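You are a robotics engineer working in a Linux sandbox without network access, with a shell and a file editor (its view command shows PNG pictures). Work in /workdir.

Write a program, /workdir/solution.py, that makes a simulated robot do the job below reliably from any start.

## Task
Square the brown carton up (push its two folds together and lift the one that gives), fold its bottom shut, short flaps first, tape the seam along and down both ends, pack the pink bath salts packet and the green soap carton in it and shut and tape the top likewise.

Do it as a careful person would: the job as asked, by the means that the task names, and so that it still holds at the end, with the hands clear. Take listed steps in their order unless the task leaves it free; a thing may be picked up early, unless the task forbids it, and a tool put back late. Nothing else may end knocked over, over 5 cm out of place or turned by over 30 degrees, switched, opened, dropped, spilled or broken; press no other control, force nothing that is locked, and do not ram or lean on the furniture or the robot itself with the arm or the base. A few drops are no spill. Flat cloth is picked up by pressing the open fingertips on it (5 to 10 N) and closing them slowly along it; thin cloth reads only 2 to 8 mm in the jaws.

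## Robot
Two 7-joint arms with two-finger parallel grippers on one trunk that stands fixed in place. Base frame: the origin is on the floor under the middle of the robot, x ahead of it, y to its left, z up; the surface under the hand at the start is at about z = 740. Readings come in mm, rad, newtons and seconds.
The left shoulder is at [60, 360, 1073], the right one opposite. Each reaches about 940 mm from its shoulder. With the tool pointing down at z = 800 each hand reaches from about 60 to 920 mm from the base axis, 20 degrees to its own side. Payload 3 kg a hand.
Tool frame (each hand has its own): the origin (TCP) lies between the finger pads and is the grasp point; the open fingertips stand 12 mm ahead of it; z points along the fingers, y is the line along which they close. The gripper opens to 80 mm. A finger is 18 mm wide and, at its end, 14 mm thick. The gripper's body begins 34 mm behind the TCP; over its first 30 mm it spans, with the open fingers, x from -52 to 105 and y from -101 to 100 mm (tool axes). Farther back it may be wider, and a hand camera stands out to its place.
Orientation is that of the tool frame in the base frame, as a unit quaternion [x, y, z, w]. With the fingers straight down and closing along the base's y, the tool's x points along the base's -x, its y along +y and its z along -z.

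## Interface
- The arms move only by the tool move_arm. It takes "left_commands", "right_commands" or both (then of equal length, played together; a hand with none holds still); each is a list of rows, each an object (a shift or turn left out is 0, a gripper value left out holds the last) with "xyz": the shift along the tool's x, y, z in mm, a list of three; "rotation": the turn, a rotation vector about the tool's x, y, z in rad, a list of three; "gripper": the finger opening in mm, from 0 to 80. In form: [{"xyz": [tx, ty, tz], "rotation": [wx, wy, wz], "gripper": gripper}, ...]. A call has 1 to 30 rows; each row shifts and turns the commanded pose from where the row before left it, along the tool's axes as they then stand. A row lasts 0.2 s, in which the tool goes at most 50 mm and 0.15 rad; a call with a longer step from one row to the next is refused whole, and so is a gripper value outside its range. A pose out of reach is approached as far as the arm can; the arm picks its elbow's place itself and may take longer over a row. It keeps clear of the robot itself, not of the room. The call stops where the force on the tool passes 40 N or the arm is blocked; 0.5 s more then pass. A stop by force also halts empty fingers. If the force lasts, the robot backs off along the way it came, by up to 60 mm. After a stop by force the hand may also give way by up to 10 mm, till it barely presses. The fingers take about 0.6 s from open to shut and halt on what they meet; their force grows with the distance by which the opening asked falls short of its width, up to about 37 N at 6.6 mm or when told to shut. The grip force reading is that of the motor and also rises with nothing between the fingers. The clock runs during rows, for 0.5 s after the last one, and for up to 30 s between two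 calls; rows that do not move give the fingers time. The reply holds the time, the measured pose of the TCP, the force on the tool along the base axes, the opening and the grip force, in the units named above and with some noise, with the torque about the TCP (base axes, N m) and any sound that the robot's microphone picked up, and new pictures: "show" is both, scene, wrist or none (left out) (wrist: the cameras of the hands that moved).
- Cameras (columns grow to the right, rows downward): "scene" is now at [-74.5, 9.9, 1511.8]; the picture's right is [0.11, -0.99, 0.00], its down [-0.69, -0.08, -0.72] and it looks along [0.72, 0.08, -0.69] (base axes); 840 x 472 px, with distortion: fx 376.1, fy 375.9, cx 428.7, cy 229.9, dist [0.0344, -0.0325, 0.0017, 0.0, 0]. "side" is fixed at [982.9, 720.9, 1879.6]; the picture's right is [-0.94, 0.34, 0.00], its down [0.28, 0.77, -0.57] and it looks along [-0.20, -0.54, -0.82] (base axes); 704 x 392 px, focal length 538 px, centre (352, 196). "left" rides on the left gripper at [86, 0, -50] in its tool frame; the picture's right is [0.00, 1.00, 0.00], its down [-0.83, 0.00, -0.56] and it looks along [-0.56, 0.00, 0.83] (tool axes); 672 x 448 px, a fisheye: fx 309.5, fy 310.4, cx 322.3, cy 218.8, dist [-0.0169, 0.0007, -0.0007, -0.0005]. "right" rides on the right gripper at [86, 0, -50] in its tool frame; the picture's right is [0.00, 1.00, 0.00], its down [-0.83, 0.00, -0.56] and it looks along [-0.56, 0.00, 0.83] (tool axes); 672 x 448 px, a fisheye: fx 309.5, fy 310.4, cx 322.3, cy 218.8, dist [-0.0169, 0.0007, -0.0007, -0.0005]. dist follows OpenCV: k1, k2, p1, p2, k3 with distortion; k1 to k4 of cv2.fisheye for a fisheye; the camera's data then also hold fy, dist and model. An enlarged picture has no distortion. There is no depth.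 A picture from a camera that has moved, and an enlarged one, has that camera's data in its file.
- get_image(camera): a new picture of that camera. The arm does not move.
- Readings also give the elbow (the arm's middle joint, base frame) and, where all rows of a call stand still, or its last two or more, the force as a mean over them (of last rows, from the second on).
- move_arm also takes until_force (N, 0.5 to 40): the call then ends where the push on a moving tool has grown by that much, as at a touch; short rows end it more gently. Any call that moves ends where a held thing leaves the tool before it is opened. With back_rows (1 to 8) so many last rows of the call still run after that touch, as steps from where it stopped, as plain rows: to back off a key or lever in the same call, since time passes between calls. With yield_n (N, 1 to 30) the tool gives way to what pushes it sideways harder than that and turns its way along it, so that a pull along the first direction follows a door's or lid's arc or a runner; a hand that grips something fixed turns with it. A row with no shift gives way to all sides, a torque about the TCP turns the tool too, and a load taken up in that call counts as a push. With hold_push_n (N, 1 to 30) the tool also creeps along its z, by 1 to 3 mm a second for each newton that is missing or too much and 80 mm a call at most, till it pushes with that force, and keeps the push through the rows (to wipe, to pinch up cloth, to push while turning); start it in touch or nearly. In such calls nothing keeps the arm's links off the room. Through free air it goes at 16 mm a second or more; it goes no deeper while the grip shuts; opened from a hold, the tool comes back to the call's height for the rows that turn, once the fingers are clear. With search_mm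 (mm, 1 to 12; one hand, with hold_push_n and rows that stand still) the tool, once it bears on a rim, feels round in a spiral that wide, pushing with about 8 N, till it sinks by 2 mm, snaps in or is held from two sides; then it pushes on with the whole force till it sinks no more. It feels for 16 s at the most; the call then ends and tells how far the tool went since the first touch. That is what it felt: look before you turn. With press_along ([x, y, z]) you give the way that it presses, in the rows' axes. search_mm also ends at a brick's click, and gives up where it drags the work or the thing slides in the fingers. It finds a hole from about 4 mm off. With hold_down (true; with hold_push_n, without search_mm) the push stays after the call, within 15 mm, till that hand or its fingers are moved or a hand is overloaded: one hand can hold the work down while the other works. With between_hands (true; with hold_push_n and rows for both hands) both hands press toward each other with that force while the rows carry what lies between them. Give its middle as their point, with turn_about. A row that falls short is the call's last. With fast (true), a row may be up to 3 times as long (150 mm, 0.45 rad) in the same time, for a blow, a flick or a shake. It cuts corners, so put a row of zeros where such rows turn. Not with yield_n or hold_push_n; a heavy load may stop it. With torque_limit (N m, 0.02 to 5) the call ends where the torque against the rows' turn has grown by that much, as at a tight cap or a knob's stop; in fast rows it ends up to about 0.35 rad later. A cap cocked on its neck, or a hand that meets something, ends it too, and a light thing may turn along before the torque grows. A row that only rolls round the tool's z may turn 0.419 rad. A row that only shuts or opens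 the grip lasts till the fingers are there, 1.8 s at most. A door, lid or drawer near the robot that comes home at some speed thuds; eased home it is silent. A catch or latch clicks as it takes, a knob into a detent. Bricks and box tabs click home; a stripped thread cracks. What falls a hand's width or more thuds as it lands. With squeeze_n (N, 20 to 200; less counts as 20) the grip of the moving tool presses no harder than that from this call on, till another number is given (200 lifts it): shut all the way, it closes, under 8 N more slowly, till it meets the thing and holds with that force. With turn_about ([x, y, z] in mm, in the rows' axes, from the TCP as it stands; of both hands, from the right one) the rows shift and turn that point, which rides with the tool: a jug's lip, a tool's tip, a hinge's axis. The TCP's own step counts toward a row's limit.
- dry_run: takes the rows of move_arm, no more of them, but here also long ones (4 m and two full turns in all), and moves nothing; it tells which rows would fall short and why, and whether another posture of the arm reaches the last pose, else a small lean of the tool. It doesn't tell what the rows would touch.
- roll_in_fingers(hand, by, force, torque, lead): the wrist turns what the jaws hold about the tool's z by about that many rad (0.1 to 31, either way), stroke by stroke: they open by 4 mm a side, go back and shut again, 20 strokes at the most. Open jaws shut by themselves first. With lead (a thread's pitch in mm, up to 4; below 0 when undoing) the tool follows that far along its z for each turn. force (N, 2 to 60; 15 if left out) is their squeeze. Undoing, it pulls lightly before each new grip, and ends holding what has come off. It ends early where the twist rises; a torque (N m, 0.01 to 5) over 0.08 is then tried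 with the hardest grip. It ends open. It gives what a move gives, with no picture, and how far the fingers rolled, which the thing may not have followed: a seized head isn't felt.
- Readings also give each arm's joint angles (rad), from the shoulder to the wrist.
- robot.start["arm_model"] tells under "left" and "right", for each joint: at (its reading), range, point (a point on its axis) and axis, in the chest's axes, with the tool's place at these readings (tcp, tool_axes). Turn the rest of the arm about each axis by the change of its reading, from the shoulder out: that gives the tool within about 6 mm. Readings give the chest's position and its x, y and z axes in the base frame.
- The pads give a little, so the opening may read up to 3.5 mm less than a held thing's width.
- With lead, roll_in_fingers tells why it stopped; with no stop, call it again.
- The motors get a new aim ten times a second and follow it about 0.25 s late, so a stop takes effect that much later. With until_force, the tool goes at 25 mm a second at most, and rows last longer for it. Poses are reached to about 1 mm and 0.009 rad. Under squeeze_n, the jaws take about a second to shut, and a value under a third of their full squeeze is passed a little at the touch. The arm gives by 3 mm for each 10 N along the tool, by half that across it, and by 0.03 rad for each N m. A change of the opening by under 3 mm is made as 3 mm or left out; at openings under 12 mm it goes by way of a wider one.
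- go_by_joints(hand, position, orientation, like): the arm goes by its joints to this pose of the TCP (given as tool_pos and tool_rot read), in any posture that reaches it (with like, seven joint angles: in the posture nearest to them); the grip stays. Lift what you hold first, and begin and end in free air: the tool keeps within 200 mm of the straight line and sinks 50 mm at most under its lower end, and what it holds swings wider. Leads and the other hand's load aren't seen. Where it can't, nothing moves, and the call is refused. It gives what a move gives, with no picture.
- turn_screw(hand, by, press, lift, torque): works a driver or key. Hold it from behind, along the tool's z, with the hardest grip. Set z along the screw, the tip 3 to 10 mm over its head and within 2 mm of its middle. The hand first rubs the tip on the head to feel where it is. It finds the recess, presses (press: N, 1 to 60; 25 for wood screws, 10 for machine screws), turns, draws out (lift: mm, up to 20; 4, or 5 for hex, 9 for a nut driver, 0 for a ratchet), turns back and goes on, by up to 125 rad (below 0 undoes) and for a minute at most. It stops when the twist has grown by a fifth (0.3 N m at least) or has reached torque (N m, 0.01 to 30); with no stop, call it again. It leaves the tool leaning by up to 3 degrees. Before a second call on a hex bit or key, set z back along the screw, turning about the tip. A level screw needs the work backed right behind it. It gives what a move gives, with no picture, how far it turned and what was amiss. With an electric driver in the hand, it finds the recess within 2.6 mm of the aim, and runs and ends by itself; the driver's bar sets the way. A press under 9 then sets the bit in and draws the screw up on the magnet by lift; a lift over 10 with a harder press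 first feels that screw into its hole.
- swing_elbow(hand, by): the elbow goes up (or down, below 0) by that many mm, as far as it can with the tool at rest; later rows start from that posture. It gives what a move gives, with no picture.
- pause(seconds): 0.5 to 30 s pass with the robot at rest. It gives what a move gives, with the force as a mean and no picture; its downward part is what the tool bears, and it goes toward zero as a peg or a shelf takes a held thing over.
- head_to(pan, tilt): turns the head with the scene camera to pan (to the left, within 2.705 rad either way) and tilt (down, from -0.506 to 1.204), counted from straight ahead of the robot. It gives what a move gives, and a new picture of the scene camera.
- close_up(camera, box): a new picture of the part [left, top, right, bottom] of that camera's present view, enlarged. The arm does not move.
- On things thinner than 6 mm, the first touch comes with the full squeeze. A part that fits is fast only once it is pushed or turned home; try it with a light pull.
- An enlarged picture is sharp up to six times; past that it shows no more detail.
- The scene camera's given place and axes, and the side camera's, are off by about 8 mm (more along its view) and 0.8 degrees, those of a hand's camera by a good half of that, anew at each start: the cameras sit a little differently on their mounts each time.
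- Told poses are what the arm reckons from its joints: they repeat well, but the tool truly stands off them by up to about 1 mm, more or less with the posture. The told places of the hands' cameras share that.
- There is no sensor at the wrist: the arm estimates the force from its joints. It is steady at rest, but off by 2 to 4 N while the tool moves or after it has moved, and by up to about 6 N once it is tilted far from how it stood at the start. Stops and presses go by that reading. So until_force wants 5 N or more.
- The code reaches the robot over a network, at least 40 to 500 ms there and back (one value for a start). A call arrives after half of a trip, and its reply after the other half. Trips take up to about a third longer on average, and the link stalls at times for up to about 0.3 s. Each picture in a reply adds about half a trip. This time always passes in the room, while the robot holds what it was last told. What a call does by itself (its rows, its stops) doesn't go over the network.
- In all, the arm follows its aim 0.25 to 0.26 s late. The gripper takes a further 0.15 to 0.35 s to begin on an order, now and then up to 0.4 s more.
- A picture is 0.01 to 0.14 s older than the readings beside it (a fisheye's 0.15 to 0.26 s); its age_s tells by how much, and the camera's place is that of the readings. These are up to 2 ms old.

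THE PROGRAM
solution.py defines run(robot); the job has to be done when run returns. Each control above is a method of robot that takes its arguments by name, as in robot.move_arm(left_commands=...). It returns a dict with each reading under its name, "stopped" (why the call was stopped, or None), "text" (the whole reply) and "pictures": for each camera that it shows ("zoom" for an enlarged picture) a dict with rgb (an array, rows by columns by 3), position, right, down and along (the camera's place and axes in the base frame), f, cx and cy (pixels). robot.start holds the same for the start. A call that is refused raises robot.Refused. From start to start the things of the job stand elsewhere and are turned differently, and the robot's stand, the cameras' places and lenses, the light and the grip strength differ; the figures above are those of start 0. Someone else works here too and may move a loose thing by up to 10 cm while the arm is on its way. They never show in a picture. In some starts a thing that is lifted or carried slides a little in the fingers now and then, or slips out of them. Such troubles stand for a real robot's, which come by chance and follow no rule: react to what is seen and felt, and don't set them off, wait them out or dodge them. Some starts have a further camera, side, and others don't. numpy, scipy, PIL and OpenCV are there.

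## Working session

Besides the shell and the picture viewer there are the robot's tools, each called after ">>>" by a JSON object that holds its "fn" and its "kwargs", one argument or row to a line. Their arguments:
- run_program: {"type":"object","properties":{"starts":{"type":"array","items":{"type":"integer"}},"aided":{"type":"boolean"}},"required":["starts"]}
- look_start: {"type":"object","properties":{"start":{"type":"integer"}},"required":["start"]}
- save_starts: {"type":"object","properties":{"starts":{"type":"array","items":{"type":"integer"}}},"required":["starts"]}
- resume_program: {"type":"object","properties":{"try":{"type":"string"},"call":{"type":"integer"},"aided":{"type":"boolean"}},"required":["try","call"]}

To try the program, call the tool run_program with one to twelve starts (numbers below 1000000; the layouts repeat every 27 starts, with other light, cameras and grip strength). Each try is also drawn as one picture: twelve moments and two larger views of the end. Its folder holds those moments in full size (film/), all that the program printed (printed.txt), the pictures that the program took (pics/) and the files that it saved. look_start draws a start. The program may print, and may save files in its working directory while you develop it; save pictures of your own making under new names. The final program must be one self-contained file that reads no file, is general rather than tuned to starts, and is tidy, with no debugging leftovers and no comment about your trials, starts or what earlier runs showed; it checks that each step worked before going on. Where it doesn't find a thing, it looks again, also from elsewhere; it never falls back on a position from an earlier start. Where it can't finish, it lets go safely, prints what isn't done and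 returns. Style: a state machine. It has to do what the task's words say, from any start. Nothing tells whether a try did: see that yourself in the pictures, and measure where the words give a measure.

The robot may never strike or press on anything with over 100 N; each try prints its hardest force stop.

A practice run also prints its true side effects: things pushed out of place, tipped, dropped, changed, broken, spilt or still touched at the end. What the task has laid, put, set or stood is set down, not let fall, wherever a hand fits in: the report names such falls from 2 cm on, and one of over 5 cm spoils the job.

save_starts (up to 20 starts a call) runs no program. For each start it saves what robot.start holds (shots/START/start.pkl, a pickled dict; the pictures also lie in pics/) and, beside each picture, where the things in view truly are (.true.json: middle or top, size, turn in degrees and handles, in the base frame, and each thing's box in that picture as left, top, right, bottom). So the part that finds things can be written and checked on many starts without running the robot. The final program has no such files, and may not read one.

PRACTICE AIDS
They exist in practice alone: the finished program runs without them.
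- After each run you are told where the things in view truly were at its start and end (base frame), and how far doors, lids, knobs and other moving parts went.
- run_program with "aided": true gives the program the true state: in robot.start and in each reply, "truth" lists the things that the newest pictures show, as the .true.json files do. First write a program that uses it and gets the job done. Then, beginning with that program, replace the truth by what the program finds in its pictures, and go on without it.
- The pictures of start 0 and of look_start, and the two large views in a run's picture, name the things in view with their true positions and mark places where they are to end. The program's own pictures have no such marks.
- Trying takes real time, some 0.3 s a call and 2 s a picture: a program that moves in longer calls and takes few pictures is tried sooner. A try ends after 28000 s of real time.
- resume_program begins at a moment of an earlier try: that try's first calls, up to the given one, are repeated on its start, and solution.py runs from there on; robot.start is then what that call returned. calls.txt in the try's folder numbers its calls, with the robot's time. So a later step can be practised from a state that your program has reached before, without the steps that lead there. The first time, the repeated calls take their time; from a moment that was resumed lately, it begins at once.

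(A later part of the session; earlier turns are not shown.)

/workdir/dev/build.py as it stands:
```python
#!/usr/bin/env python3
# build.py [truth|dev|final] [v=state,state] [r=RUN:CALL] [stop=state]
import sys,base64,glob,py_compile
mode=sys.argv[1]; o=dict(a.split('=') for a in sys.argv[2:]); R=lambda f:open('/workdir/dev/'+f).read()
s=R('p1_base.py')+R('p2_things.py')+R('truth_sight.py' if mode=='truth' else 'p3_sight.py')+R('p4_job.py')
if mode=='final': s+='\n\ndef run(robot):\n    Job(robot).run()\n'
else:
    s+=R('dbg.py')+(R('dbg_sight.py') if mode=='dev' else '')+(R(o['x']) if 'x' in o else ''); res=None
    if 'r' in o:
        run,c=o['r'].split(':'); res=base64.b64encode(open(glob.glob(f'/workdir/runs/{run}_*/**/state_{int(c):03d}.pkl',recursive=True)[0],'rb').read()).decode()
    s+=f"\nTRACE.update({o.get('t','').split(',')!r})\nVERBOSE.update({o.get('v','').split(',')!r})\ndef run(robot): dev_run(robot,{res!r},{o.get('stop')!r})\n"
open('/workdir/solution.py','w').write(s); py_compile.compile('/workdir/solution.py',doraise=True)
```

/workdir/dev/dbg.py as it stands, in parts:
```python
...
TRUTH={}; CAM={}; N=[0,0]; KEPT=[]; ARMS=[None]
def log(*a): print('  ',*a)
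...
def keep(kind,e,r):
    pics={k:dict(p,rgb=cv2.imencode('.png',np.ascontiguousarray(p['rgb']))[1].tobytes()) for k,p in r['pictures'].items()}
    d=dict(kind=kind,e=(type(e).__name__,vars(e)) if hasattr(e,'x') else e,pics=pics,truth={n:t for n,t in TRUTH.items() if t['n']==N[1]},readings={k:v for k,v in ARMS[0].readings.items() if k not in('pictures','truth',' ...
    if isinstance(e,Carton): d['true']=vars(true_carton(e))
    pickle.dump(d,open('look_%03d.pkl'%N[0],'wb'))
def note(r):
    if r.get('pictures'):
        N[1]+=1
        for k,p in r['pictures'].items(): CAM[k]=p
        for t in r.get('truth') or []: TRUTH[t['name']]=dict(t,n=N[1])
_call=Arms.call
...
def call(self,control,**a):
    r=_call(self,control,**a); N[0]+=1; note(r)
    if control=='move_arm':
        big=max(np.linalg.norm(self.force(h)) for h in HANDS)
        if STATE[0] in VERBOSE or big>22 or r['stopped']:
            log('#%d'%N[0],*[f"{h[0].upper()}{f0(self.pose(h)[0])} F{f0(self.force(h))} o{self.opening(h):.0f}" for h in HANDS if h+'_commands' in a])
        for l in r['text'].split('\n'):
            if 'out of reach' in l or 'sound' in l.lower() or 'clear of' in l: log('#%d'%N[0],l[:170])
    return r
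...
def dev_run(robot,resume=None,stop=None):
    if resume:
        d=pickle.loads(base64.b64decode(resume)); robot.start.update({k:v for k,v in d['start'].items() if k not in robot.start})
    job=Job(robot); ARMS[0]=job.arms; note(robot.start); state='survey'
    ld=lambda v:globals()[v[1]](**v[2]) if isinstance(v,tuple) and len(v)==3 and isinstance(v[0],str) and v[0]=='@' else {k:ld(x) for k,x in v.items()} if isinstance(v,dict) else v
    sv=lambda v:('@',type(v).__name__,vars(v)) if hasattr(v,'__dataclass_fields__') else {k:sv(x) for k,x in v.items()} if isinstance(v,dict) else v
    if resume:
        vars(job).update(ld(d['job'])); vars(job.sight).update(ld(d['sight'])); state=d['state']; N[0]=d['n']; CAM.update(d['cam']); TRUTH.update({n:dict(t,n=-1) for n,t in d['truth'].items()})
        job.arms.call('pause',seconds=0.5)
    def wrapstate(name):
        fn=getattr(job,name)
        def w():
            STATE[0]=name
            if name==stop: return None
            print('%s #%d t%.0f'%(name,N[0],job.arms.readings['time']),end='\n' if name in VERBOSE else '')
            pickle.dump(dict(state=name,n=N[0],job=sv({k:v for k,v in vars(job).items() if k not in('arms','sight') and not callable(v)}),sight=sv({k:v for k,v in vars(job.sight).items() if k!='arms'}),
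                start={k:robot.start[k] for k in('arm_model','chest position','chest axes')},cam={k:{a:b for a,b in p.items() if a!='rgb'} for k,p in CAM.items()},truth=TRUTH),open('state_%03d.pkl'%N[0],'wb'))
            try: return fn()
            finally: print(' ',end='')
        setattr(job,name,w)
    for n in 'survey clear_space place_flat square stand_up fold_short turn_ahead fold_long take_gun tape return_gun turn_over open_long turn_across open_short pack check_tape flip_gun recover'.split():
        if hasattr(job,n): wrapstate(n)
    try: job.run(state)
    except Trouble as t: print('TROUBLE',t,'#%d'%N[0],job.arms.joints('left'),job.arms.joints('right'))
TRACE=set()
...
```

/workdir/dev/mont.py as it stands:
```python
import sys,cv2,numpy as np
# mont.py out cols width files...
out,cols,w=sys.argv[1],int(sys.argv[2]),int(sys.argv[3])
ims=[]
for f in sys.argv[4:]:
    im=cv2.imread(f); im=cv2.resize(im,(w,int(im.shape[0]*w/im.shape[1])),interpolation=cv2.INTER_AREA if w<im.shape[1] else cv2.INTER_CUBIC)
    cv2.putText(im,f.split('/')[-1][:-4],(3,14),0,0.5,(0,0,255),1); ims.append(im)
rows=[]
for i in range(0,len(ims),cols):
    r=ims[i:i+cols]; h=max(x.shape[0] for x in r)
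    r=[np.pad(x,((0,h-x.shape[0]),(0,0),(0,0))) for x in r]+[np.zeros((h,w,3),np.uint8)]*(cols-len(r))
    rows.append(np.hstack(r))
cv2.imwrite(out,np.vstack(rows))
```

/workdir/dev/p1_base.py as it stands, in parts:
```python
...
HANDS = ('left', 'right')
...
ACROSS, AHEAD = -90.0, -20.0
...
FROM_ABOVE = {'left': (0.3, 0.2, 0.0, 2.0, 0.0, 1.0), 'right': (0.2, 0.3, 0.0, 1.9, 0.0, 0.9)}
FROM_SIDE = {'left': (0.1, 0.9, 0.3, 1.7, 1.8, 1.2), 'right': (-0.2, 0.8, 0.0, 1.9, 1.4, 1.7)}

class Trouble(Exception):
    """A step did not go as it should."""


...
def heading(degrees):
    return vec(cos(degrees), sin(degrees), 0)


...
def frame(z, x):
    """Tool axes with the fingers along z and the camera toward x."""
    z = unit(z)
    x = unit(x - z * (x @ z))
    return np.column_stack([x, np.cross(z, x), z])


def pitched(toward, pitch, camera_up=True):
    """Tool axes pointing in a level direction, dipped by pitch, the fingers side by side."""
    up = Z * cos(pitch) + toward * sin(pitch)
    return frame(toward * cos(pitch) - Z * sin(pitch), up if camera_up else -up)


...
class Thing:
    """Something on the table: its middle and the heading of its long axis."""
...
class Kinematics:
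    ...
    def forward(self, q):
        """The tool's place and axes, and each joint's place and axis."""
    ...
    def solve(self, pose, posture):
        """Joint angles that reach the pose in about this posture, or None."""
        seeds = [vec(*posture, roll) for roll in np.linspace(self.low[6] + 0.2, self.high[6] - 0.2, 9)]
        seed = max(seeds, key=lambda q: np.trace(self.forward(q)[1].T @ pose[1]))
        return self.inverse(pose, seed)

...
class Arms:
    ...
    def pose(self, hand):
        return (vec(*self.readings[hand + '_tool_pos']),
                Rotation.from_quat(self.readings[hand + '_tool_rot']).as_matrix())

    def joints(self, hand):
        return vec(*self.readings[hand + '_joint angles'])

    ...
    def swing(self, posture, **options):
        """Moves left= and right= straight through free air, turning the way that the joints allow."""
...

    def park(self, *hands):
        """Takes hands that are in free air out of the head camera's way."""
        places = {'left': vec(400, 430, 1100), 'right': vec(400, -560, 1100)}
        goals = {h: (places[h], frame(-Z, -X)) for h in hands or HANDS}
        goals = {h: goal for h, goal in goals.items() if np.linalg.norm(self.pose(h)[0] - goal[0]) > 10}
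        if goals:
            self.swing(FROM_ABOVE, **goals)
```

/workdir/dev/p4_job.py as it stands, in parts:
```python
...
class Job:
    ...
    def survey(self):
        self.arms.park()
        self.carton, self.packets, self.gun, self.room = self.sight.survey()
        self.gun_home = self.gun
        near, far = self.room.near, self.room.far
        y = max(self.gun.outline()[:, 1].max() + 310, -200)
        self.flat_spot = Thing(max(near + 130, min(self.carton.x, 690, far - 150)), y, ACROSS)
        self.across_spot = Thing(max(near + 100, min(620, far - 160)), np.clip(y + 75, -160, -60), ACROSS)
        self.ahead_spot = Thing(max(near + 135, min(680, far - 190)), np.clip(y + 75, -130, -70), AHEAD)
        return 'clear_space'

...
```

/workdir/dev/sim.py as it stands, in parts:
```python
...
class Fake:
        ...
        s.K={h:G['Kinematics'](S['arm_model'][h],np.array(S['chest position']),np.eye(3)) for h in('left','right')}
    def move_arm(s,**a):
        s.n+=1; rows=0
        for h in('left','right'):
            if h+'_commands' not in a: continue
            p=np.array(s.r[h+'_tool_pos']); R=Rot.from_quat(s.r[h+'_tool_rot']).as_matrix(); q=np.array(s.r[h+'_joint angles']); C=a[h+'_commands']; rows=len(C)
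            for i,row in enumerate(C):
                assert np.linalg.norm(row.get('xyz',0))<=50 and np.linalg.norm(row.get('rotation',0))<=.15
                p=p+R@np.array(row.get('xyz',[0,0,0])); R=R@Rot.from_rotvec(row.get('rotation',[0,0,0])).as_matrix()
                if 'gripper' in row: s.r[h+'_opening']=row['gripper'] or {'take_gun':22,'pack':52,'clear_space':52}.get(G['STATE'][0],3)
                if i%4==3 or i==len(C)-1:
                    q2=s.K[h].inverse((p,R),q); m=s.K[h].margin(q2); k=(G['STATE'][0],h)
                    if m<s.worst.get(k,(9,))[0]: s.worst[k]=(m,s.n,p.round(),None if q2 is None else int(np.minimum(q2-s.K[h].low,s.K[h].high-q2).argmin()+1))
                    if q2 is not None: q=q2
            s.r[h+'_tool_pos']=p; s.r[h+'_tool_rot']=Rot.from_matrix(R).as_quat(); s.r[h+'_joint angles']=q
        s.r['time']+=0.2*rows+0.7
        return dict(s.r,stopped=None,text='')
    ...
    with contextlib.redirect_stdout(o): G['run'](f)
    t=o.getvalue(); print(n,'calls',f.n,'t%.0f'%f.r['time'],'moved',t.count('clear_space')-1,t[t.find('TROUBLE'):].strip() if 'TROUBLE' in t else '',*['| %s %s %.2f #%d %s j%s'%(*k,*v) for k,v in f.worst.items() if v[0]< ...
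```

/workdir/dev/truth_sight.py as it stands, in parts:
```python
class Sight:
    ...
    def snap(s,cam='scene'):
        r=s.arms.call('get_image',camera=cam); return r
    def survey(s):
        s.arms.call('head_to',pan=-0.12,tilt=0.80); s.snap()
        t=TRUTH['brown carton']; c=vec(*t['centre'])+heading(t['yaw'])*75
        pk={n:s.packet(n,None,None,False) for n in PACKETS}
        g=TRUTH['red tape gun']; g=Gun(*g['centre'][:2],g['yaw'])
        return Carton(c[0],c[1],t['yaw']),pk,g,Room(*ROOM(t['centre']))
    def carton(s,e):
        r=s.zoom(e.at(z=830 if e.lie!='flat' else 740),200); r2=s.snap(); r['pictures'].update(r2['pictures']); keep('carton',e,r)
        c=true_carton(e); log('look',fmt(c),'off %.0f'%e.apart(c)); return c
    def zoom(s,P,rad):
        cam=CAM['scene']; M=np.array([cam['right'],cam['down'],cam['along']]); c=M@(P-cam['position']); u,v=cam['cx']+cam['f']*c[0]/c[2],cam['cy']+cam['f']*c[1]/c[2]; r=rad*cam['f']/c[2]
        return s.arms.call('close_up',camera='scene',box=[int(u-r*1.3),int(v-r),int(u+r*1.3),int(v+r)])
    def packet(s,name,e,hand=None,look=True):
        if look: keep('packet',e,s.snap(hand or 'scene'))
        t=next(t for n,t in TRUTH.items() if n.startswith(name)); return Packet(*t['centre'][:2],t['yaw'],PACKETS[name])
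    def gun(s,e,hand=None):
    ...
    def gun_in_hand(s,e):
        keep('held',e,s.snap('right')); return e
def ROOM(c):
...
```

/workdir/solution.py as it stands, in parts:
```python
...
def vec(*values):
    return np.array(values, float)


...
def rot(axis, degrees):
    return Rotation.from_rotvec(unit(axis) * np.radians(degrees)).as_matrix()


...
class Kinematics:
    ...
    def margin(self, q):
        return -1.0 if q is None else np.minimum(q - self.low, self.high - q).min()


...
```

View /workdir/runs/043_start2/film.png

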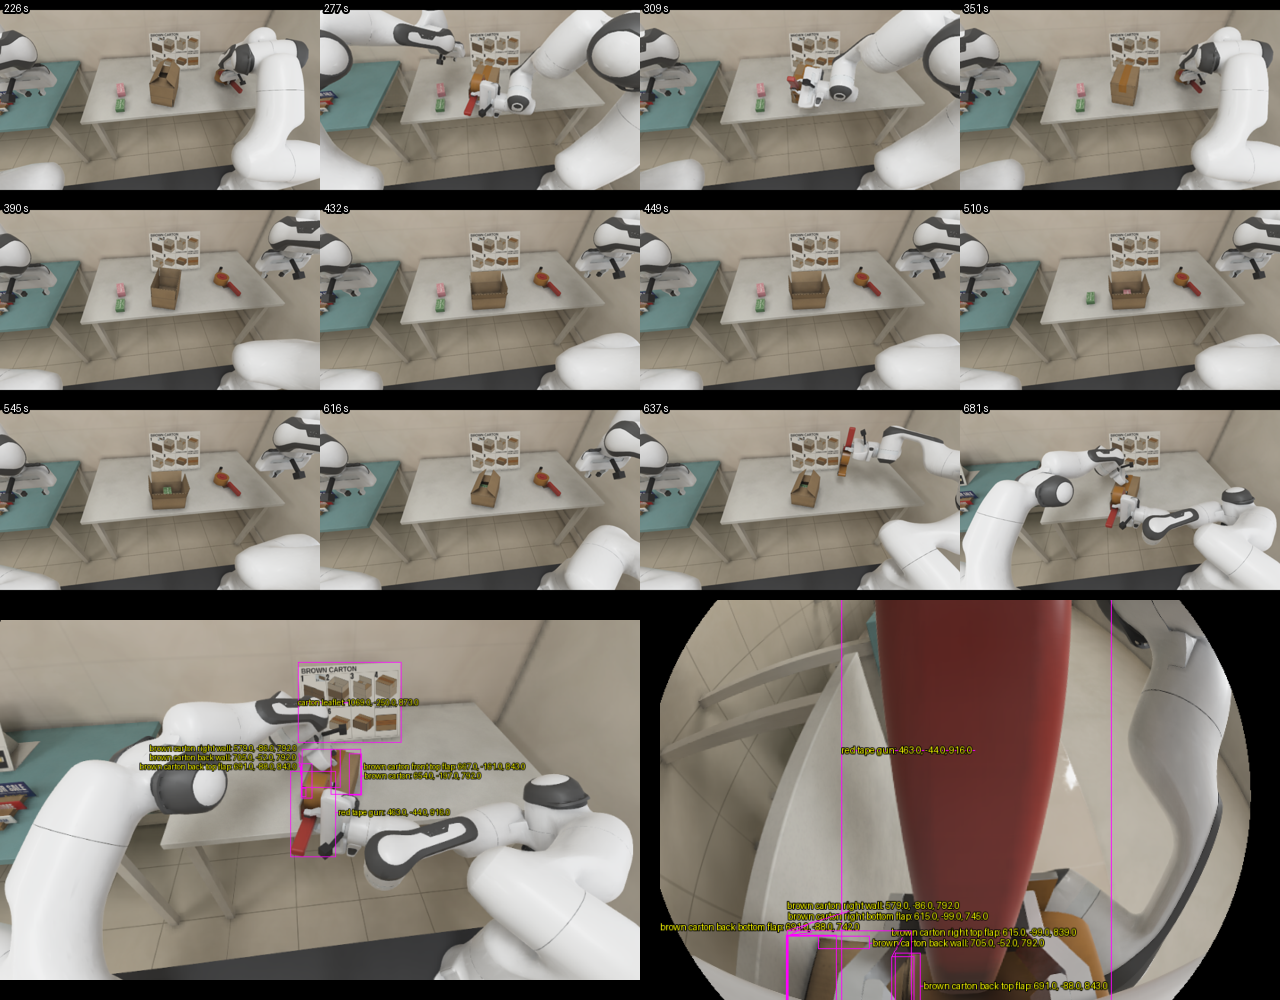

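```bash
cd /workdir/dev; python3 - <<'E'
s=open('p1_base.py').read()
old=s[s.index("    def park(self, *hands):"):]
new='''    def park(self, *hands):
        """Takes hands that are in free air out of the head camera's way, with the elbows up."""
        goals = {h: (PARKED[h], frame(-Z, -X)) for h in hands or HANDS}
        away = {h: goal for h, goal in goals.items() if np.linalg.norm(self.pose(h)[0] - goal[0]) > 10}
        if away:
            self.swing(FROM_ABOVE, **away)
        for hand, (place, axes) in goals.items():
            posture = self.model[hand].solve((place, axes), AT_REST[hand])
            if np.abs(self.joints(hand) - posture).max() > 0.3:
                self.call('go_by_joints', hand=hand, position=place.tolist(),
                          orientation=Rotation.from_matrix(axes).as_quat().tolist(), like=posture.tolist())
                self.aims.pop(hand, None)
'''
s=s.replace(old,new)
s=s.replace("""

class Trouble(""","""AT_REST = {'left': (0.2, -0.6, 0.0, 2.6, 0.0, 1.1), 'right': (-0.5, -0.5, 0.0, 2.5, 0.0, 1.1)}
PARKED = {'left': np.array([400.0, 430.0, 1100.0]), 'right': np.array([400.0, -560.0, 1100.0])}


class Trouble(""")
open('p1_base.py','w').write(s)
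s=open('sim.py').read()
s=s.replace("    def move_arm(s,**a):","    def go_by_joints(s,hand,position,orientation,like):\n        s.r[hand+'_joint angles']=np.array(like); return dict(s.r,stopped=None,text='')\n    def move_arm(s,**a):")
open('sim.py','w').write(s)
s=open('dbg.py').read()
s=s.replace("    if control=='move_arm':\n        big","    if control=='go_by_joints': log('rejoint',a['hand'],self.readings['time'])\n    if control=='move_arm':\n        big")
s=s.replace("print('TROUBLE',t,","import traceback; print(''.join(l for l in traceback.format_exc().split('\\n') if 'line' in l)[-300:]); print('TROUBLE',t,")
open('dbg.py','w').write(s)
E
./build.py truth; python3 - <<'E'
import pickle,numpy as np
np.set_printoptions(precision=2,suppress=True,linewidth=200)
G={}; exec(open('/workdir/solution.py').read(),G); np.set_printoptions(precision=2)
S=pickle.load(open('/workdir/shots/2/start.pkl','rb'))
for h in ('left','right'):
    K=G['Kinematics'](S['arm_model'][h],np.array(S['chest position']),np.eye(3)); q=K.solve((G['PARKED'][h],G['frame'](-G['Z'],-G['X'])),G['AT_REST'][h]); print(h,q,K.forward(q)[2][3])
import glob
for f in sorted(glob.glob('/workdir/runs/04[03]_start2/look_*.pkl'))[::4]:
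    d=pickle.load(open(f,'rb')); print(f[-12:],np.array(d['readings']['left_joint angles']),d['readings']['left_elbow'])
E
cat > /tmp/s7.py <<'E'
E
sed -i "s/t\[t.find('TROUBLE'):\].strip() if 'TROUBLE' in t else ''/t[t.find('TROUBLE')-330:].strip() if 'TROUBLE' in t else ''/" sim.py; python3 sim.py 7 26
```

```text
left [-0.02 -0.67 -0.16  2.61 -0.11  1.19 -0.11] [ -71.6  370.6 1371.8]
right [-0.56 -0.49  0.02  2.49  0.01  1.15 -0.54] [  -4.64 -317.45 1390.3 ]
look_062.pkl [-0.45 -0.67  0.21  2.6   0.14  1.21 -0.33] [-51.9, 286.9, 1371.0]
look_089.pkl [-0.17 -0.66 -0.03  2.62 -0.01  1.18 -0.19] [-67.9, 340.0, 1373.1]
look_170.pkl [-0.27 -0.65  0.06  2.6   0.04  1.19 -0.24] [-60.9, 320.9, 1374.0]
look_204.pkl [ 0.07 -0.68 -0.24  2.61 -0.16  1.2  -0.06] [-76.2, 389.2, 1368.9]
look_222.pkl [ 0.21 -0.7  -0.36  2.6  -0.24  1.22  0.02] [-73.9, 419.0, 1365.0]
look_236.pkl [ 0.4   0.71 -0.07  1.58  0.12  1.01  0.28] [309.8, 260.0, 1258.2]
look_269.pkl [ 0.26 -0.72 -0.4   2.6  -0.27  1.23  0.05] [-77.9, 430.1, 1361.0]
look_287.pkl [ 0.21 -0.69 -0.36  2.6  -0.24  1.21  0.  ] [-74.0, 418.0, 1365.1]
7 calls 156 t383 moved 2 recover #140 t348 pack #143 t354 pack: the left hand cannot reach its aim
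recover #150 t366 pack #153 t372 pack: the left hand cannot reach its aim
  File "<string>", line 957, in dev_run  File "<string>", line 865, in run  File "<string>", line 952, in w  File "<string>", line 851, in pack  File "<string>", line 256, in swing
TROUBLE the left hand cannot reach its aim #160 [ 0.2  0.8 -0.   1.   0.1  1.4  0.2] [-0.4 -0.5 -0.1  2.5 -0.1  1.1 -0.5]
26 calls 156 t385 moved 2 recover #301 t349 pack #304 t355 pack: the left hand cannot reach its aim
recover #311 t367 pack #314 t373 pack: the left hand cannot reach its aim
  File "<string>", line 957, in dev_run  File "<string>", line 865, in run  File "<string>", line 952, in w  File "<string>", line 851, in pack  File "<string>", line 256, in swing
TROUBLE the left hand cannot reach its aim #321 [0.2 0.9 0.  1.  0.  1.5 0.2] [-0.4 -0.5 -0.1  2.5 -0.1  1.1 -0.5]
```

```bash
cd /workdir/dev; sed -n 851p ../solution.py; cat > /tmp/q.py <<'E'
import pickle,numpy as np,json
G={}; exec(open('/workdir/solution.py').read(),G); globals().update({k:G[k] for k in('frame','X','Y','Z','rot','vec','heading')})
S=pickle.load(open('/workdir/shots/2/start.pkl','rb')); K=G['Kinematics'](S['arm_model']['left'],np.array(S['chest position']),np.eye(3))
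for z in (970,790):
  for y in (-160,-130,-100,-60):
    print(z,y,['%.2f'%K.margin(K.solve((vec(x+15,y,z),frame(-Z,-X)@rot(Y,10)),G['FROM_ABOVE']['left'])) for x in (560,580,600,620,640,660,680)])
for n in range(27):
    T={}
    for c in('scene','left','right','side'):
        try: j=json.load(open(f'/workdir/shots/{n}/pics/000_{c}.true.json'))
        except: continue
        for t in (j if isinstance(j,list) else j.get('things',j.get('truth'))): T[t['name']]=t
    f=lambda k:next(((t['centre'][:2],t['yaw']) for m,t in T.items() if m==k),None)
    print(n,f('brown carton'),f('red tape gun'),f('pink bath salts packet'),f('green soap carton'),f('carton leaflet'))
E
python3 /tmp/q.py
```

```text
        arms.swing(FROM_ABOVE, left=self.carrying(held, size, spot, above, flip), step=30, rest=1)
970 -160 ['0.94', '0.86', '0.71', '-1.00', '-1.00', '-1.00', '-1.00']
970 -130 ['1.03', '0.96', '0.89', '0.76', '0.36', '-1.00', '-1.00']
970 -100 ['1.10', '1.05', '0.98', '0.90', '0.79', '0.44', '-1.00']
970 -60 ['1.19', '1.14', '1.08', '1.01', '0.94', '0.85', '0.62']
790 -160 ['0.70', '0.63', '0.54', '0.38', '-1.00', '-1.00', '-1.00']
790 -130 ['0.78', '0.72', '0.66', '0.57', '0.44', '-1.00', '-1.00']
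790 -100 ['0.84', '0.79', '0.74', '0.67', '0.59', '0.46', '-1.00']
790 -60 ['0.92', '0.87', '0.82', '0.77', '0.70', '0.62', '0.51']
0 ([662.0, -4.0], -84.0) None ([844.0, 250.0], -119.0) ([839.0, 110.0], 48.0) None
1 ([629.0, -193.0], -80.0) ([671.0, -532.0], 36.0) ([625.0, 48.0], 55.0) ([518.0, 118.0], 81.0) ([951.0, -102.0], -78.0)
2 ([705.0, -175.0], -90.0) ([744.0, -586.0], 10.0) ([881.0, 32.0], -58.0) ([578.0, 64.0], 20.0) None
3 ([704.0, -72.0], -82.0) ([736.0, -423.0], 6.0) ([759.0, 188.0], 134.0) ([636.0, 114.0], -140.0) None
4 None ([794.0, -436.0], 10.0) ([612.0, 196.0], -114.0) ([752.0, 138.0], -98.0) None
5 ([706.0, -223.0], -108.0) None ([749.0, -30.0], -90.0) ([677.0, 101.0], 141.0) None
6 ([605.0, -125.0], -90.0) None ([731.0, 152.0], 136.0) ([546.0, 199.0], -108.0) None
7 ([719.0, -186.0], -97.0) ([687.0, -602.0], 31.0) ([777.0, 55.0], -148.0) ([614.0, 80.0], -21.0) None
8 ([724.0, -241.0], -86.0) ([767.0, -630.0], 26.0) ([848.0, 39.0], -83.0) ([637.0, 42.0], -55.0) None
9 ([732.0, -274.0], -80.0) None ([787.0, 87.0], 42.0) ([630.0, -27.0], 11.0) None
10 ([712.0, -150.0], -74.0) ([798.0, -484.0], -1.0) ([691.0, 49.0], -5.0) ([669.0, 196.0], 24.0) None
11 ([711.0, -24.0], -85.0) ([747.0, -393.0], 8.0) ([782.0, 308.0], -78.0) ([766.0, 163.0], -149.0) None
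12 ([646.0, -177.0], -96.0) ([775.0, -534.0], 16.0) ([607.0, 53.0], -90.0) ([588.0, 208.0], -168.0) None
13 ([706.0, -154.0], -117.0) None ([747.0, 141.0], -121.0) ([862.0, 55.0], 90.0) None
14 ([744.0, -117.0], -86.0) None ([754.0, 86.0], -32.0) ([587.0, 136.0], 9.0) None
15 ([682.0, -39.0], -98.0) None ([600.0, 187.0], -8.0) ([515.0, 67.0], -102.0) None
16 ([642.0, -52.0], -75.0) ([753.0, -522.0], -6.0) ([797.0, 136.0], 127.0) ([593.0, 172.0], 41.0) None
17 None None ([705.0, 87.0], 105.0) ([552.0, 119.0], -49.0) None
18 ([589.0, -203.0], -115.0) ([624.0, -537.0], 14.0) ([650.0, 37.0], -58.0) ([549.0, 26.0], -84.0) None
19 ([657.0, -44.0], -80.0) None ([800.0, 167.0], 73.0) ([666.0, 152.0], -123.0) None
20 ([633.0, -106.0], -63.0) ([645.0, -495.0], 14.0) ([677.0, 111.0], -134.0) ([556.0, 143.0], 163.0) None
21 ([697.0, -31.0], -86.0) ([789.0, -429.0], 20.0) ([852.0, 167.0], -4.0) ([716.0, 250.0], -151.0) None
22 ([634.0, -224.0], -87.0) None ([833.0, 138.0], 56.0) ([715.0, 94.0], 107.0) None
23 ([707.0, -59.0], -84.0) ([722.0, -407.0], 1.0) ([591.0, 343.0], -2.0) ([613.0, 168.0], -48.0) None
24 ([652.0, -198.0], -76.0) ([736.0, -569.0], 25.0) ([656.0, 150.0], -25.0) ([696.0, -9.0], -17.0) None
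25 ([663.0, -218.0], -72.0) ([741.0, -604.0], -17.0) ([850.0, 65.0], -155.0) ([602.0, -4.0], -22.0) None
26 ([709.0, -189.0], -79.0) ([707.0, -585.0], 6.0) ([810.0, 132.0], 109.0) ([629.0, 41.0], -71.0) None
```

```bash
cd /workdir/dev
python3 - <<'E'
s=open('p4_job.py').read()
s=s.replace("""        self.across_spot = Thing(max(near + 100, min(620, far - 160)), np.clip(y + 75, -160, -60), ACROSS)
""","""        x = max(near + 100, min(620, far - 160))
        self.across_spot = Thing(x, min(max(y + 75, -125 + 1.3 * (x - 620)), -60), ACROSS)
""")
open('p4_job.py','w').write(s)
s=open('truth_sight.py').read()
s=s.replace("""        s.arms.call('head_to',pan=-0.12,tilt=0.80); s.snap()
""","""        s.arms.call('head_to',pan=-0.12,tilt=0.80)
        for x,y,z,g in ((560,-110,850,130),(700,-110,850,70),(640,-110,950,110)):
            goal={h:(vec(x,y,z)-inw*g,pitched(inw,20)) for h,inw in(('left',-Y),('right',Y))}
            s.arms.swing(FROM_SIDE,**goal,rest=2,opening=80)
            keep('fingers',None,s.zoom(vec(x,y,z),150))
        s.arms.park()
        r=s.arms.call('close_up',camera='scene',box=[120,60,760,420]); r2=s.snap(); r['pictures'].update(r2['pictures']); keep('survey',None,r)
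        for nm,rad in(('brown carton',220),('red tape gun',150),('pink bath salts packet',110),('green soap carton',110)):
            t=TRUTH[nm]; r=s.zoom(vec(*t['centre'])+(heading(t['yaw'])*75 if nm[0]=='b' else 0),rad); N[1]-=1; keep(nm.split()[0],None,r)
""")
s=s.replace("""        if look: keep('packet',e,s.snap(hand or 'scene'))
""","""        if look: keep('packet',e,s.snap(hand or 'scene'))
""")
s=s.replace("keep('held',e,s.snap('right')); return e","p,R=s.arms.pose('right'); r=s.zoom(p+R@e[0],170); r['pictures'].update(s.snap('right')['pictures']); keep('held',e,r); return e")
open('truth_sight.py','w').write(s)
s=open('dbg.py').read()
s=s.replace("for t in r.get('truth') or []: TRUTH","for t in (r.get('truth') or [])*('zoom' not in r['pictures']): TRUTH")
open('dbg.py','w').write(s)
E
./build.py truth; python3 sim.py 7 8 9 26 15
```

```text
7 calls 208 t538 moved 2 
8 calls 209 t553 moved 2 
9 calls 208 t545 moved 2 
26 calls 208 t538 moved 2 
15 calls 208 t535 moved 2  | clear_space left 0.04 #2 [485.  67. 938.] j7
```

>>> {"fn": "run_program", "kwargs": {
  "starts": [1,0,8],
  "aided": true
}}

```text
start 1: the program ran to its end; ended at 676 s after 289 calls; force stops 0; side effects: none; picture: runs/044_start1/film.png
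truly, at the start (base frame, mm): brown carton middle [629.0, -193.0, 742.0], turned -80.0 degrees; pink bath salts packet middle [625.0, 48.0, 761.0], turned 55.0 degrees; brown carton inside top [585.0, -200.0, 818.0], turned -80.0 degrees; green soap carton middle [518.0, 118.0, 756.0], turned 81.0 degrees; brown carton back bottom flap middle [566.0, -356.0, 751.0], turned to 0.0 degrees (shut 90.0, open 0.0); brown carton right bottom flap middle [575.0, -385.0, 744.0], turned to -0.0 degrees (shut 90.0, open 0.0); brown carton back wall middle [654.0, -340.0, 751.0], turned to 178.0 degrees (shut 90.0, open 0.0); red tape gun middle [671.0, -532.0, 769.0], turned 36.0 degrees; brown carton front bottom flap middle [541.0, -208.0, 742.0], turned to 0.0 degrees (shut 90.0, open 0.0); brown carton left bottom flap middle [540.0, -177.0, 748.0], turned to 0.0 degrees (shut 90.0, open 0.0); brown carton back top flap middle [742.0, -325.0, 751.0], turned to 0.0 degrees (shut 90.0, open 0.0); brown carton right top flap middle [743.0, -356.0, 744.0], turned to -0.0 degrees (shut 90.0, open 0.0); brown carton left top flap middle [707.0, -149.0, 748.0], turned to 0.0 degrees (shut 90.0, open 0.0); brown carton left wall middle [623.0, -163.0, 748.0], turned to 2.0 degrees (shut 90.0, open 0.0); carton leaflet middle [951.0, -102.0, 873.0], turned -78.0 degrees; brown carton front top flap middle [716.0, -178.0, 742.0], turned to 0.0 degrees (shut 90.0, open 0.0)
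truly, at the end (base frame, mm): brown carton middle [621.0, -143.0, 792.0], turned 159.0 degrees; pink bath salts packet middle [650.0, -59.0, 764.0], turned 69.0 degrees; brown carton inside top [649.0, -71.0, 748.0], turned 159.0 degrees; green soap carton middle [652.0, -57.0, 801.0], turned 68.0 degrees; red tape gun middle [669.0, -533.0, 769.0], turned 36.0 degrees
truly, parts that move: brown carton back bottom flap turns from 90 (shut) to 0 (open) degrees: 0 at the start, 0 to 90.3 on the way, 90 at the end; brown carton right bottom flap turns from 90 (shut) to 0 (open) degrees: -0 at the start, -0 to 156.9 on the way, 89.7 at the end; brown carton back wall turns from 90 (shut) to 0 (open) degrees: 178 at the start, 45 to 178 on the way, 91.6 at the end; brown carton front bottom flap turns from 90 (shut) to 0 (open) degrees: 0 at the start, -0.1 to 90.3 on the way, 90 at the end; brown carton left bottom flap turns from 90 (shut) to 0 (open) degrees: 0 at the start, 0 to 156.1 on the way, 89.7 at the end; brown carton back top flap turns from 90 (shut) to 0 (open) degrees: 0 at the start, -55.1 to 90.4 on the way, 90.3 at the end; brown carton right top flap turns from 90 (shut) to 0 (open) degrees: -0 at the start, -24.9 to 154.5 on the way, 90 at the end; brown carton left top flap turns from 90 (shut) to 0 (open) degrees: 0 at the start, -25.8 to 156.9 on the way, 90 at the end
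survey #0 t0 clear_space #15 t20 clear_space #28 t46 clear_space #41 t68 place_flat #41 t68   look 642,-267 y-80.0 flat c90 L0,0 S0,0 off 0
   rejoint right 89.2
 place_flat #51 t89   look 643,-143 y-90.0 flat c90 L0,0 S0,0 off 2
 square #53 t89   #62 L648,-23,922 F-1,30,6 o50 R644,-196,898 F1,-28,-3 o50
   rejoint left 131.6
   rejoint right 133.5
   look 640,-97 y-90.0 lying c90 L0,0 S0,0 off 14
 stand_up #69 t134 fold_short #77 t159   look 620,-66 y-90.0 down c90 L0,0 S0,0 off 1
   look 620,-66 y-90.0 down c90 L0,0 S85,85 off 0
 turn_ahead #88 t181 fold_long #95 t205   look 639,-71 y-20.0 down c90 L0,0 S85,85 off 1
   look 641,-69 y-20.0 down c90 L47,47 S85,85 off 3
 take_gun #105 t225 tape #113 t241   look 644,-70 y-20.0 down c88 L44,44 S88,88 off 3
   look 643,-71 y-20.0 down c88 L90,90 S90,90 off 1
 return_gun #140 t314   look 642,-70 y-19.0 down c90 L90,90 S90,90 off 1
 turn_over #148 t330 open_long #157 t360   look 620,-70 y-19.0 up c90 L0,0 S0,0 off 0
   look 619,-70 y-19.0 up c90 L-27,-27 S0,0 off 1
 turn_across #166 t380   rejoint right 404.9
 open_short #174 t405   look 616,-69 y-92.0 up c90 L-27,-27 S0,0 off 5
   look 617,-72 y-94.0 up c90 L-27,-27 S-12,-12 off 4
 pack #183 t422   look 617,-69 y-94.0 up c88 L-26,-26 S-9,-10 off 3
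 pack #200 t458   look 617,-69 y-94.0 up c88 L-26,-26 S-9,-10 off 0
 pack #217 t492 fold_short #217 t492   look 617,-72 y-94.0 up c90 L-26,-26 S-9,-10 off 3
   look 617,-75 y-94.0 up c90 L-26,-26 S85,85 off 3
 turn_ahead #228 t516   rejoint right 548.9
 fold_long #236 t549   look 641,-70 y-20.0 up c90 L-26,-26 S85,85 off 1
   look 642,-70 y-20.0 up c90 L47,47 S85,85 off 1
 take_gun #246 t570 tape #254 t584   look 640,-69 y-20.0 up c88 L44,43 S88,88 off 2
   look 640,-69 y-20.0 up c88 L90,90 S90,90 off 0
 return_gun #281 t658   look 649,-71 y-21.0 up c90 L90,90 S90,90 off 9

start 0: the program crashed; ended at 21 s after 13 calls; force stops 0; side effects: none; picture: runs/044_start0/film.png
truly, at the start (base frame, mm): brown carton middle [662.0, -4.0, 742.0], turned -84.0 degrees; pink bath salts packet middle [844.0, 250.0, 761.0], turned -119.0 degrees; brown carton inside top [617.0, -9.0, 818.0], turned -84.0 degrees; green soap carton middle [839.0, 110.0, 756.0], turned 48.0 degrees; brown carton back bottom flap middle [588.0, -162.0, 751.0], turned to 0.0 degrees (shut 90.0, open 0.0); brown carton back wall middle [677.0, -153.0, 751.0], turned to 178.0 degrees (shut 90.0, open 0.0); brown carton back top flap middle [765.0, -145.0, 751.0], turned to 0.0 degrees (shut 90.0, open 0.0); brown carton front bottom flap middle [573.0, -13.0, 742.0], turned to 0.0 degrees (shut 90.0, open 0.0); brown carton left bottom flap middle [574.0, 17.0, 748.0], turned to 0.0 degrees (shut 90.0, open 0.0); brown carton left wall middle [659.0, 26.0, 748.0], turned to 2.0 degrees (shut 90.0, open 0.0); brown carton front top flap middle [750.0, 4.0, 742.0], turned to 0.0 degrees (shut 90.0, open 0.0); brown carton left top flap middle [743.0, 34.0, 748.0], turned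 to 0.0 degrees (shut 90.0, open 0.0)
truly, at the end (base frame, mm): brown carton middle [662.0, -4.0, 742.0], turned -84.0 degrees; pink bath salts packet middle [844.0, 250.0, 761.0], turned -119.0 degrees; brown carton inside top [617.0, -9.0, 818.0], turned -84.0 degrees; green soap carton middle [839.0, 110.0, 756.0], turned 48.0 degrees
truly, parts that move: brown carton back bottom flap turns from 90 (shut) to 0 (open) degrees: 0 at the start, 0 to 0 on the way, 0 at the end; brown carton back wall turns from 90 (shut) to 0 (open) degrees: 178 at the start, 178 to 178 on the way, 178 at the end; brown carton back top flap turns from 90 (shut) to 0 (open) degrees: 0 at the start, 0 to 0 on the way, 0 at the end; brown carton front bottom flap turns from 90 (shut) to 0 (open) degrees: 0 at the start, 0 to 0 on the way, 0 at the end; brown carton left bottom flap turns from 90 (shut) to 0 (open) degrees: 0 at the start, 0 to 0 on the way, 0 at the end; brown carton left wall turns from 90 (shut) to 0 (open) degrees: 2 at the start, 2 to 2 on the way, 2 at the end; brown carton front top flap turns from 90 (shut) to 0 (open) degrees: 0 at the start, 0 to 0 on the way, 0 at the end; brown carton left top flap turns from 90 (shut) to 0 (open) degrees: 0 at the start, 0 to 0 on the way, 0 at the end
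survey #0 t0   rejoint right 4.3
 Traceback (most recent call last):
  File "solution.py", line 979, in run
    def run(robot): dev_run(robot,None,None)
                    ~~~~~~~^^^^^^^^^^^^^^^^^
  File "solution.py", line 966, in dev_run
    try: job.run(state)
         ~~~~~~~^^^^^^^
  File "solution.py", line 874, in run
    state = getattr(self, state)()
  File "solution.py", line 961, in w
    try: return fn()
                ~~^^
  File "solution.py", line 405, in survey
    self.carton, self.packets, self.gun, self.room = self.sight.survey()
                                                     ~~~~~~~~~~~~~~~~~^^
  File "solution.py", line 357, in survey
    t=TRUTH[nm]; r=s.zoom(vec(*t['centre'])+(heading(t['yaw'])*75 if nm[0]=='b' else 0),rad); N[1]-=1; keep(nm.split()[0],None,r)
      ~~~~~^^^^
KeyError: 'red tape gun'

start 8: the program crashed; ended at 334 s after 160 calls; force stops 0; side effects: none; picture: runs/044_start8/film.png
truly, at the start (base frame, mm): brown carton middle [724.0, -241.0, 742.0], turned -86.0 degrees; pink bath salts packet middle [848.0, 39.0, 761.0], turned -83.0 degrees; brown carton inside top [679.0, -245.0, 818.0], turned -86.0 degrees; green soap carton middle [637.0, 42.0, 756.0], turned -55.0 degrees; brown carton back bottom flap middle [647.0, -398.0, 751.0], turned to 0.0 degrees (shut 90.0, open 0.0); brown carton front bottom flap middle [635.0, -248.0, 742.0], turned to 0.0 degrees (shut 90.0, open 0.0); brown carton left bottom flap middle [637.0, -218.0, 748.0], turned to 0.0 degrees (shut 90.0, open 0.0); brown carton right bottom flap middle [653.0, -427.0, 744.0], turned to -0.0 degrees (shut 90.0, open 0.0); brown carton back wall middle [735.0, -391.0, 751.0], turned to 178.0 degrees (shut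 90.0, open 0.0); brown carton left wall middle [721.0, -211.0, 748.0], turned to 2.0 degrees (shut 90.0, open 0.0); brown carton back top flap middle [824.0, -384.0, 751.0], turned to 0.0 degrees (shut 90.0, open 0.0); brown carton left top flap middle [806.0, -205.0, 748.0], turned to 0.0 degrees (shut 90.0, open 0.0); brown carton front top flap middle [812.0, -234.0, 742.0], turned to 0.0 degrees (shut 90.0, open 0.0); red tape gun middle [767.0, -630.0, 769.0], turned 26.0 degrees
truly, at the end (base frame, mm): brown carton middle [679.0, -198.0, 792.0], turned 161.0 degrees; pink bath salts packet middle [651.0, 356.0, 761.0], turned 6.0 degrees; green soap carton middle [649.0, 210.0, 756.0], turned 0.0 degrees
truly, parts that move: brown carton back bottom flap turns from 90 (shut) to 0 (open) degrees: 0 at the start, 0 to 90.3 on the way, 90.2 at the end; brown carton front bottom flap turns from 90 (shut) to 0 (open) degrees: 0 at the start, 0 to 90.3 on the way, 90.2 at the end; brown carton left bottom flap turns from 90 (shut) to 0 (open) degrees: 0 at the start, 0 to 155 on the way, 89.9 at the end; brown carton right bottom flap turns from 90 (shut) to 0 (open) degrees: -0 at the start, -0 to 154.1 on the way, 89.9 at the end; brown carton back wall turns from 90 (shut) to 0 (open) degrees: 178 at the start, 45 to 178 on the way, 91.2 at the end; brown carton left wall turns from 90 (shut) to 0 (open) degrees: 2 at the start, 2 to 135.1 on the way, 88.8 at the end; brown carton back top flap turns from 90 (shut) to 0 (open) degrees: 0 at the start, 0 to 2.6 on the way, 0.6 at the end; brown carton left top flap turns from 90 (shut) to 0 (open) degrees: 0 at the start, 0 to 0 on the way, 0 at the end
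survey #0 t0   rejoint right 4.0
 clear_space #16 t18 clear_space #29 t38   #40 L650,351,785 F-5,6,23 o52
 clear_space #43 t68 place_flat #43 t68   look 729,-316 y-86.0 flat c90 L0,0 S0,0 off 0
 place_flat #52 t88   look 705,-202 y-90.0 flat c90 L0,0 S0,0 off 2
 square #54 t88   #63 L710,-82,923 F0,31,4 o50 R707,-256,899 F2,-27,-6 o50
   rejoint left 127.1
   rejoint right 129.7
   look 702,-162 y-90.0 lying c90 L0,0 S0,0 off 20
 stand_up #70 t130 fold_short #78 t152   look 673,-59 y-90.0 down c90 L0,0 S0,0 off 2
   look 672,-58 y-90.0 down c90 L0,0 S85,85 off 1
 turn_ahead #89 t172 fold_long #96 t193   look 709,-125 y-20.0 down c90 L0,0 S85,85 off 0
   look 713,-120 y-20.0 down c90 L47,47 S85,85 off 6
 take_gun #106 t211 tape #114 t223   look 715,-120 y-20.0 down c89 L42,42 S87,88 off 2
   look 714,-121 y-20.0 down c89 L90,90 S90,90 off 1
 return_gun #141 t291   look 720,-123 y-19.0 down c90 L90,90 S90,90 off 7
 turn_over #149 t306 open_long #158 t334 Traceback (most recent call last):
  File "<frozen runpy>", line 203, in _run_module_as_main
  File "<frozen runpy>", line 88, in _run_code
  File "solution.py", line 979, in run
    def run(robot): dev_run(robot,None,None)
                    ~~~~~~~^^^^^^^^^^^^^^^^^
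  File "solution.py", line 966, in dev_run
    try: job.run(state)
         ~~~~~~~^^^^^^^
  File "solution.py", line 874, in run
    state = getattr(self, state)()
  File "solution.py", line 961, in w
    try: return fn()
                ~~^^
  File "solution.py", line 828, in open_long
    box = self.look()
  File "solution.py", line 398, in look
    self.carton = self.sight.carton(replace(self.carton, **expected))
                  ~~~~~~~~~~~~~~~~~^^^^^^^^^^^^^^^^^^^^^^^^^^^^^^^^^^
  File "solution.py", line 363, in carton
    r=s.zoom(e.at(z=830 if e.lie!='flat' else 740),200); r2=s.snap(); r['pictures'].update(r2['pictures']); keep('carton',e,r)
                                                                                                            ~~~~^^^^^^^^^^^^^^
  File "solution.py", line 924, in keep
    if isinstance(e,Carton): d['true']=vars(true_carton(e))
                                            ~~~~~~~~~~~^^^
  File "solution.py", line 910, in true_carton
    o=next(n for n in('back wall','left wall','right wall','inside') if new(n)); w=heading(yaw+90)
StopIteration
```

View /workdir/runs/044_start1/film.png

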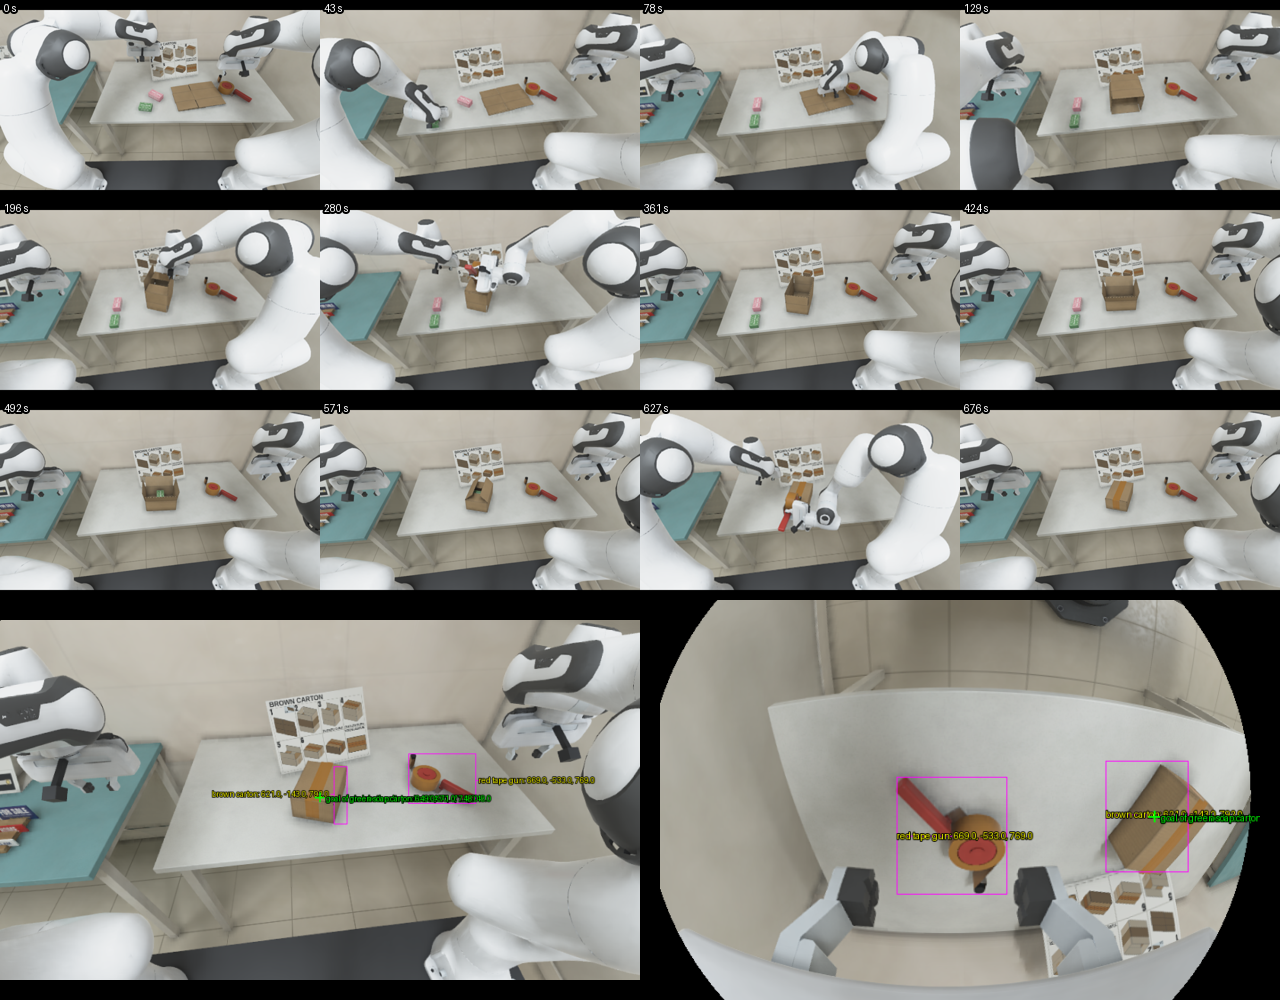

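```bash
cd /workdir/runs; ls 044_start1/pics | grep png | tr '\n' ' '; cat 044_start1/pics/00[4-6]_zoom.json | head -c 900; python3 ../dev/mont.py /tmp/m.png 3 560 $(ls 044_start1/pics/*zoom.png | head -4) $(ls 044_start0/pics/*zoom.png | sed -n '1p;4p') $(ls 044_start8/pics/*zoom.png | sed -n '1p;3,4p')
```

```text
000_left.png 000_right.png 000_scene.png 000_side.png 002_scene.png 004_zoom.png 007_zoom.png 010_zoom.png 012_zoom.png 013_scene.png 014_zoom.png 015_zoom.png 016_zoom.png 017_zoom.png 021_left.png 034_left.png 038_left.png 051_left.png 053_zoom.png 054_scene.png 065_zoom.png 066_scene.png 086_zoom.png 087_scene.png 098_zoom.png 099_scene.png 109_zoom.png 110_scene.png 119_zoom.png 120_scene.png 128_zoom.png 129_scene.png 130_scene.png 132_right.png 140_zoom.png 141_right.png 142_zoom.png 143_scene.png 156_zoom.png 157_scene.png 176_zoom.png 177_scene.png 188_zoom.png 189_scene.png 195_zoom.png 197_scene.png 207_zoom.png 208_scene.png 214_zoom.png 215_scene.png 216_scene.png 219_left.png 224_zoom.png 225_scene.png 233_scene.png 236_left.png 241_zoom.png 242_scene.png 250_zoom.png 251_scene.png 259_zoom.png 260_scene.png 270_zoom.png 271_scene.png 278_zoom.png 279_scene.png 280_scene.png 282_right.png 289_zoom.png 290_right.png 291_zoom.png 292_scene.png 304_zoom.png 305_scene.png 323_zoom.png 324_scene.png {"position": [-76.6, -10.4, 1508.4], "right": [-0.1184, -0.993, 0.0], "down": [-0.7114, 0.0848, -0.6977], "along": [0.6927, -0.0826, -0.7164], "f": 1465.8, "cx": 385.7, "cy": 243.2, "age_s": 0.044}
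```

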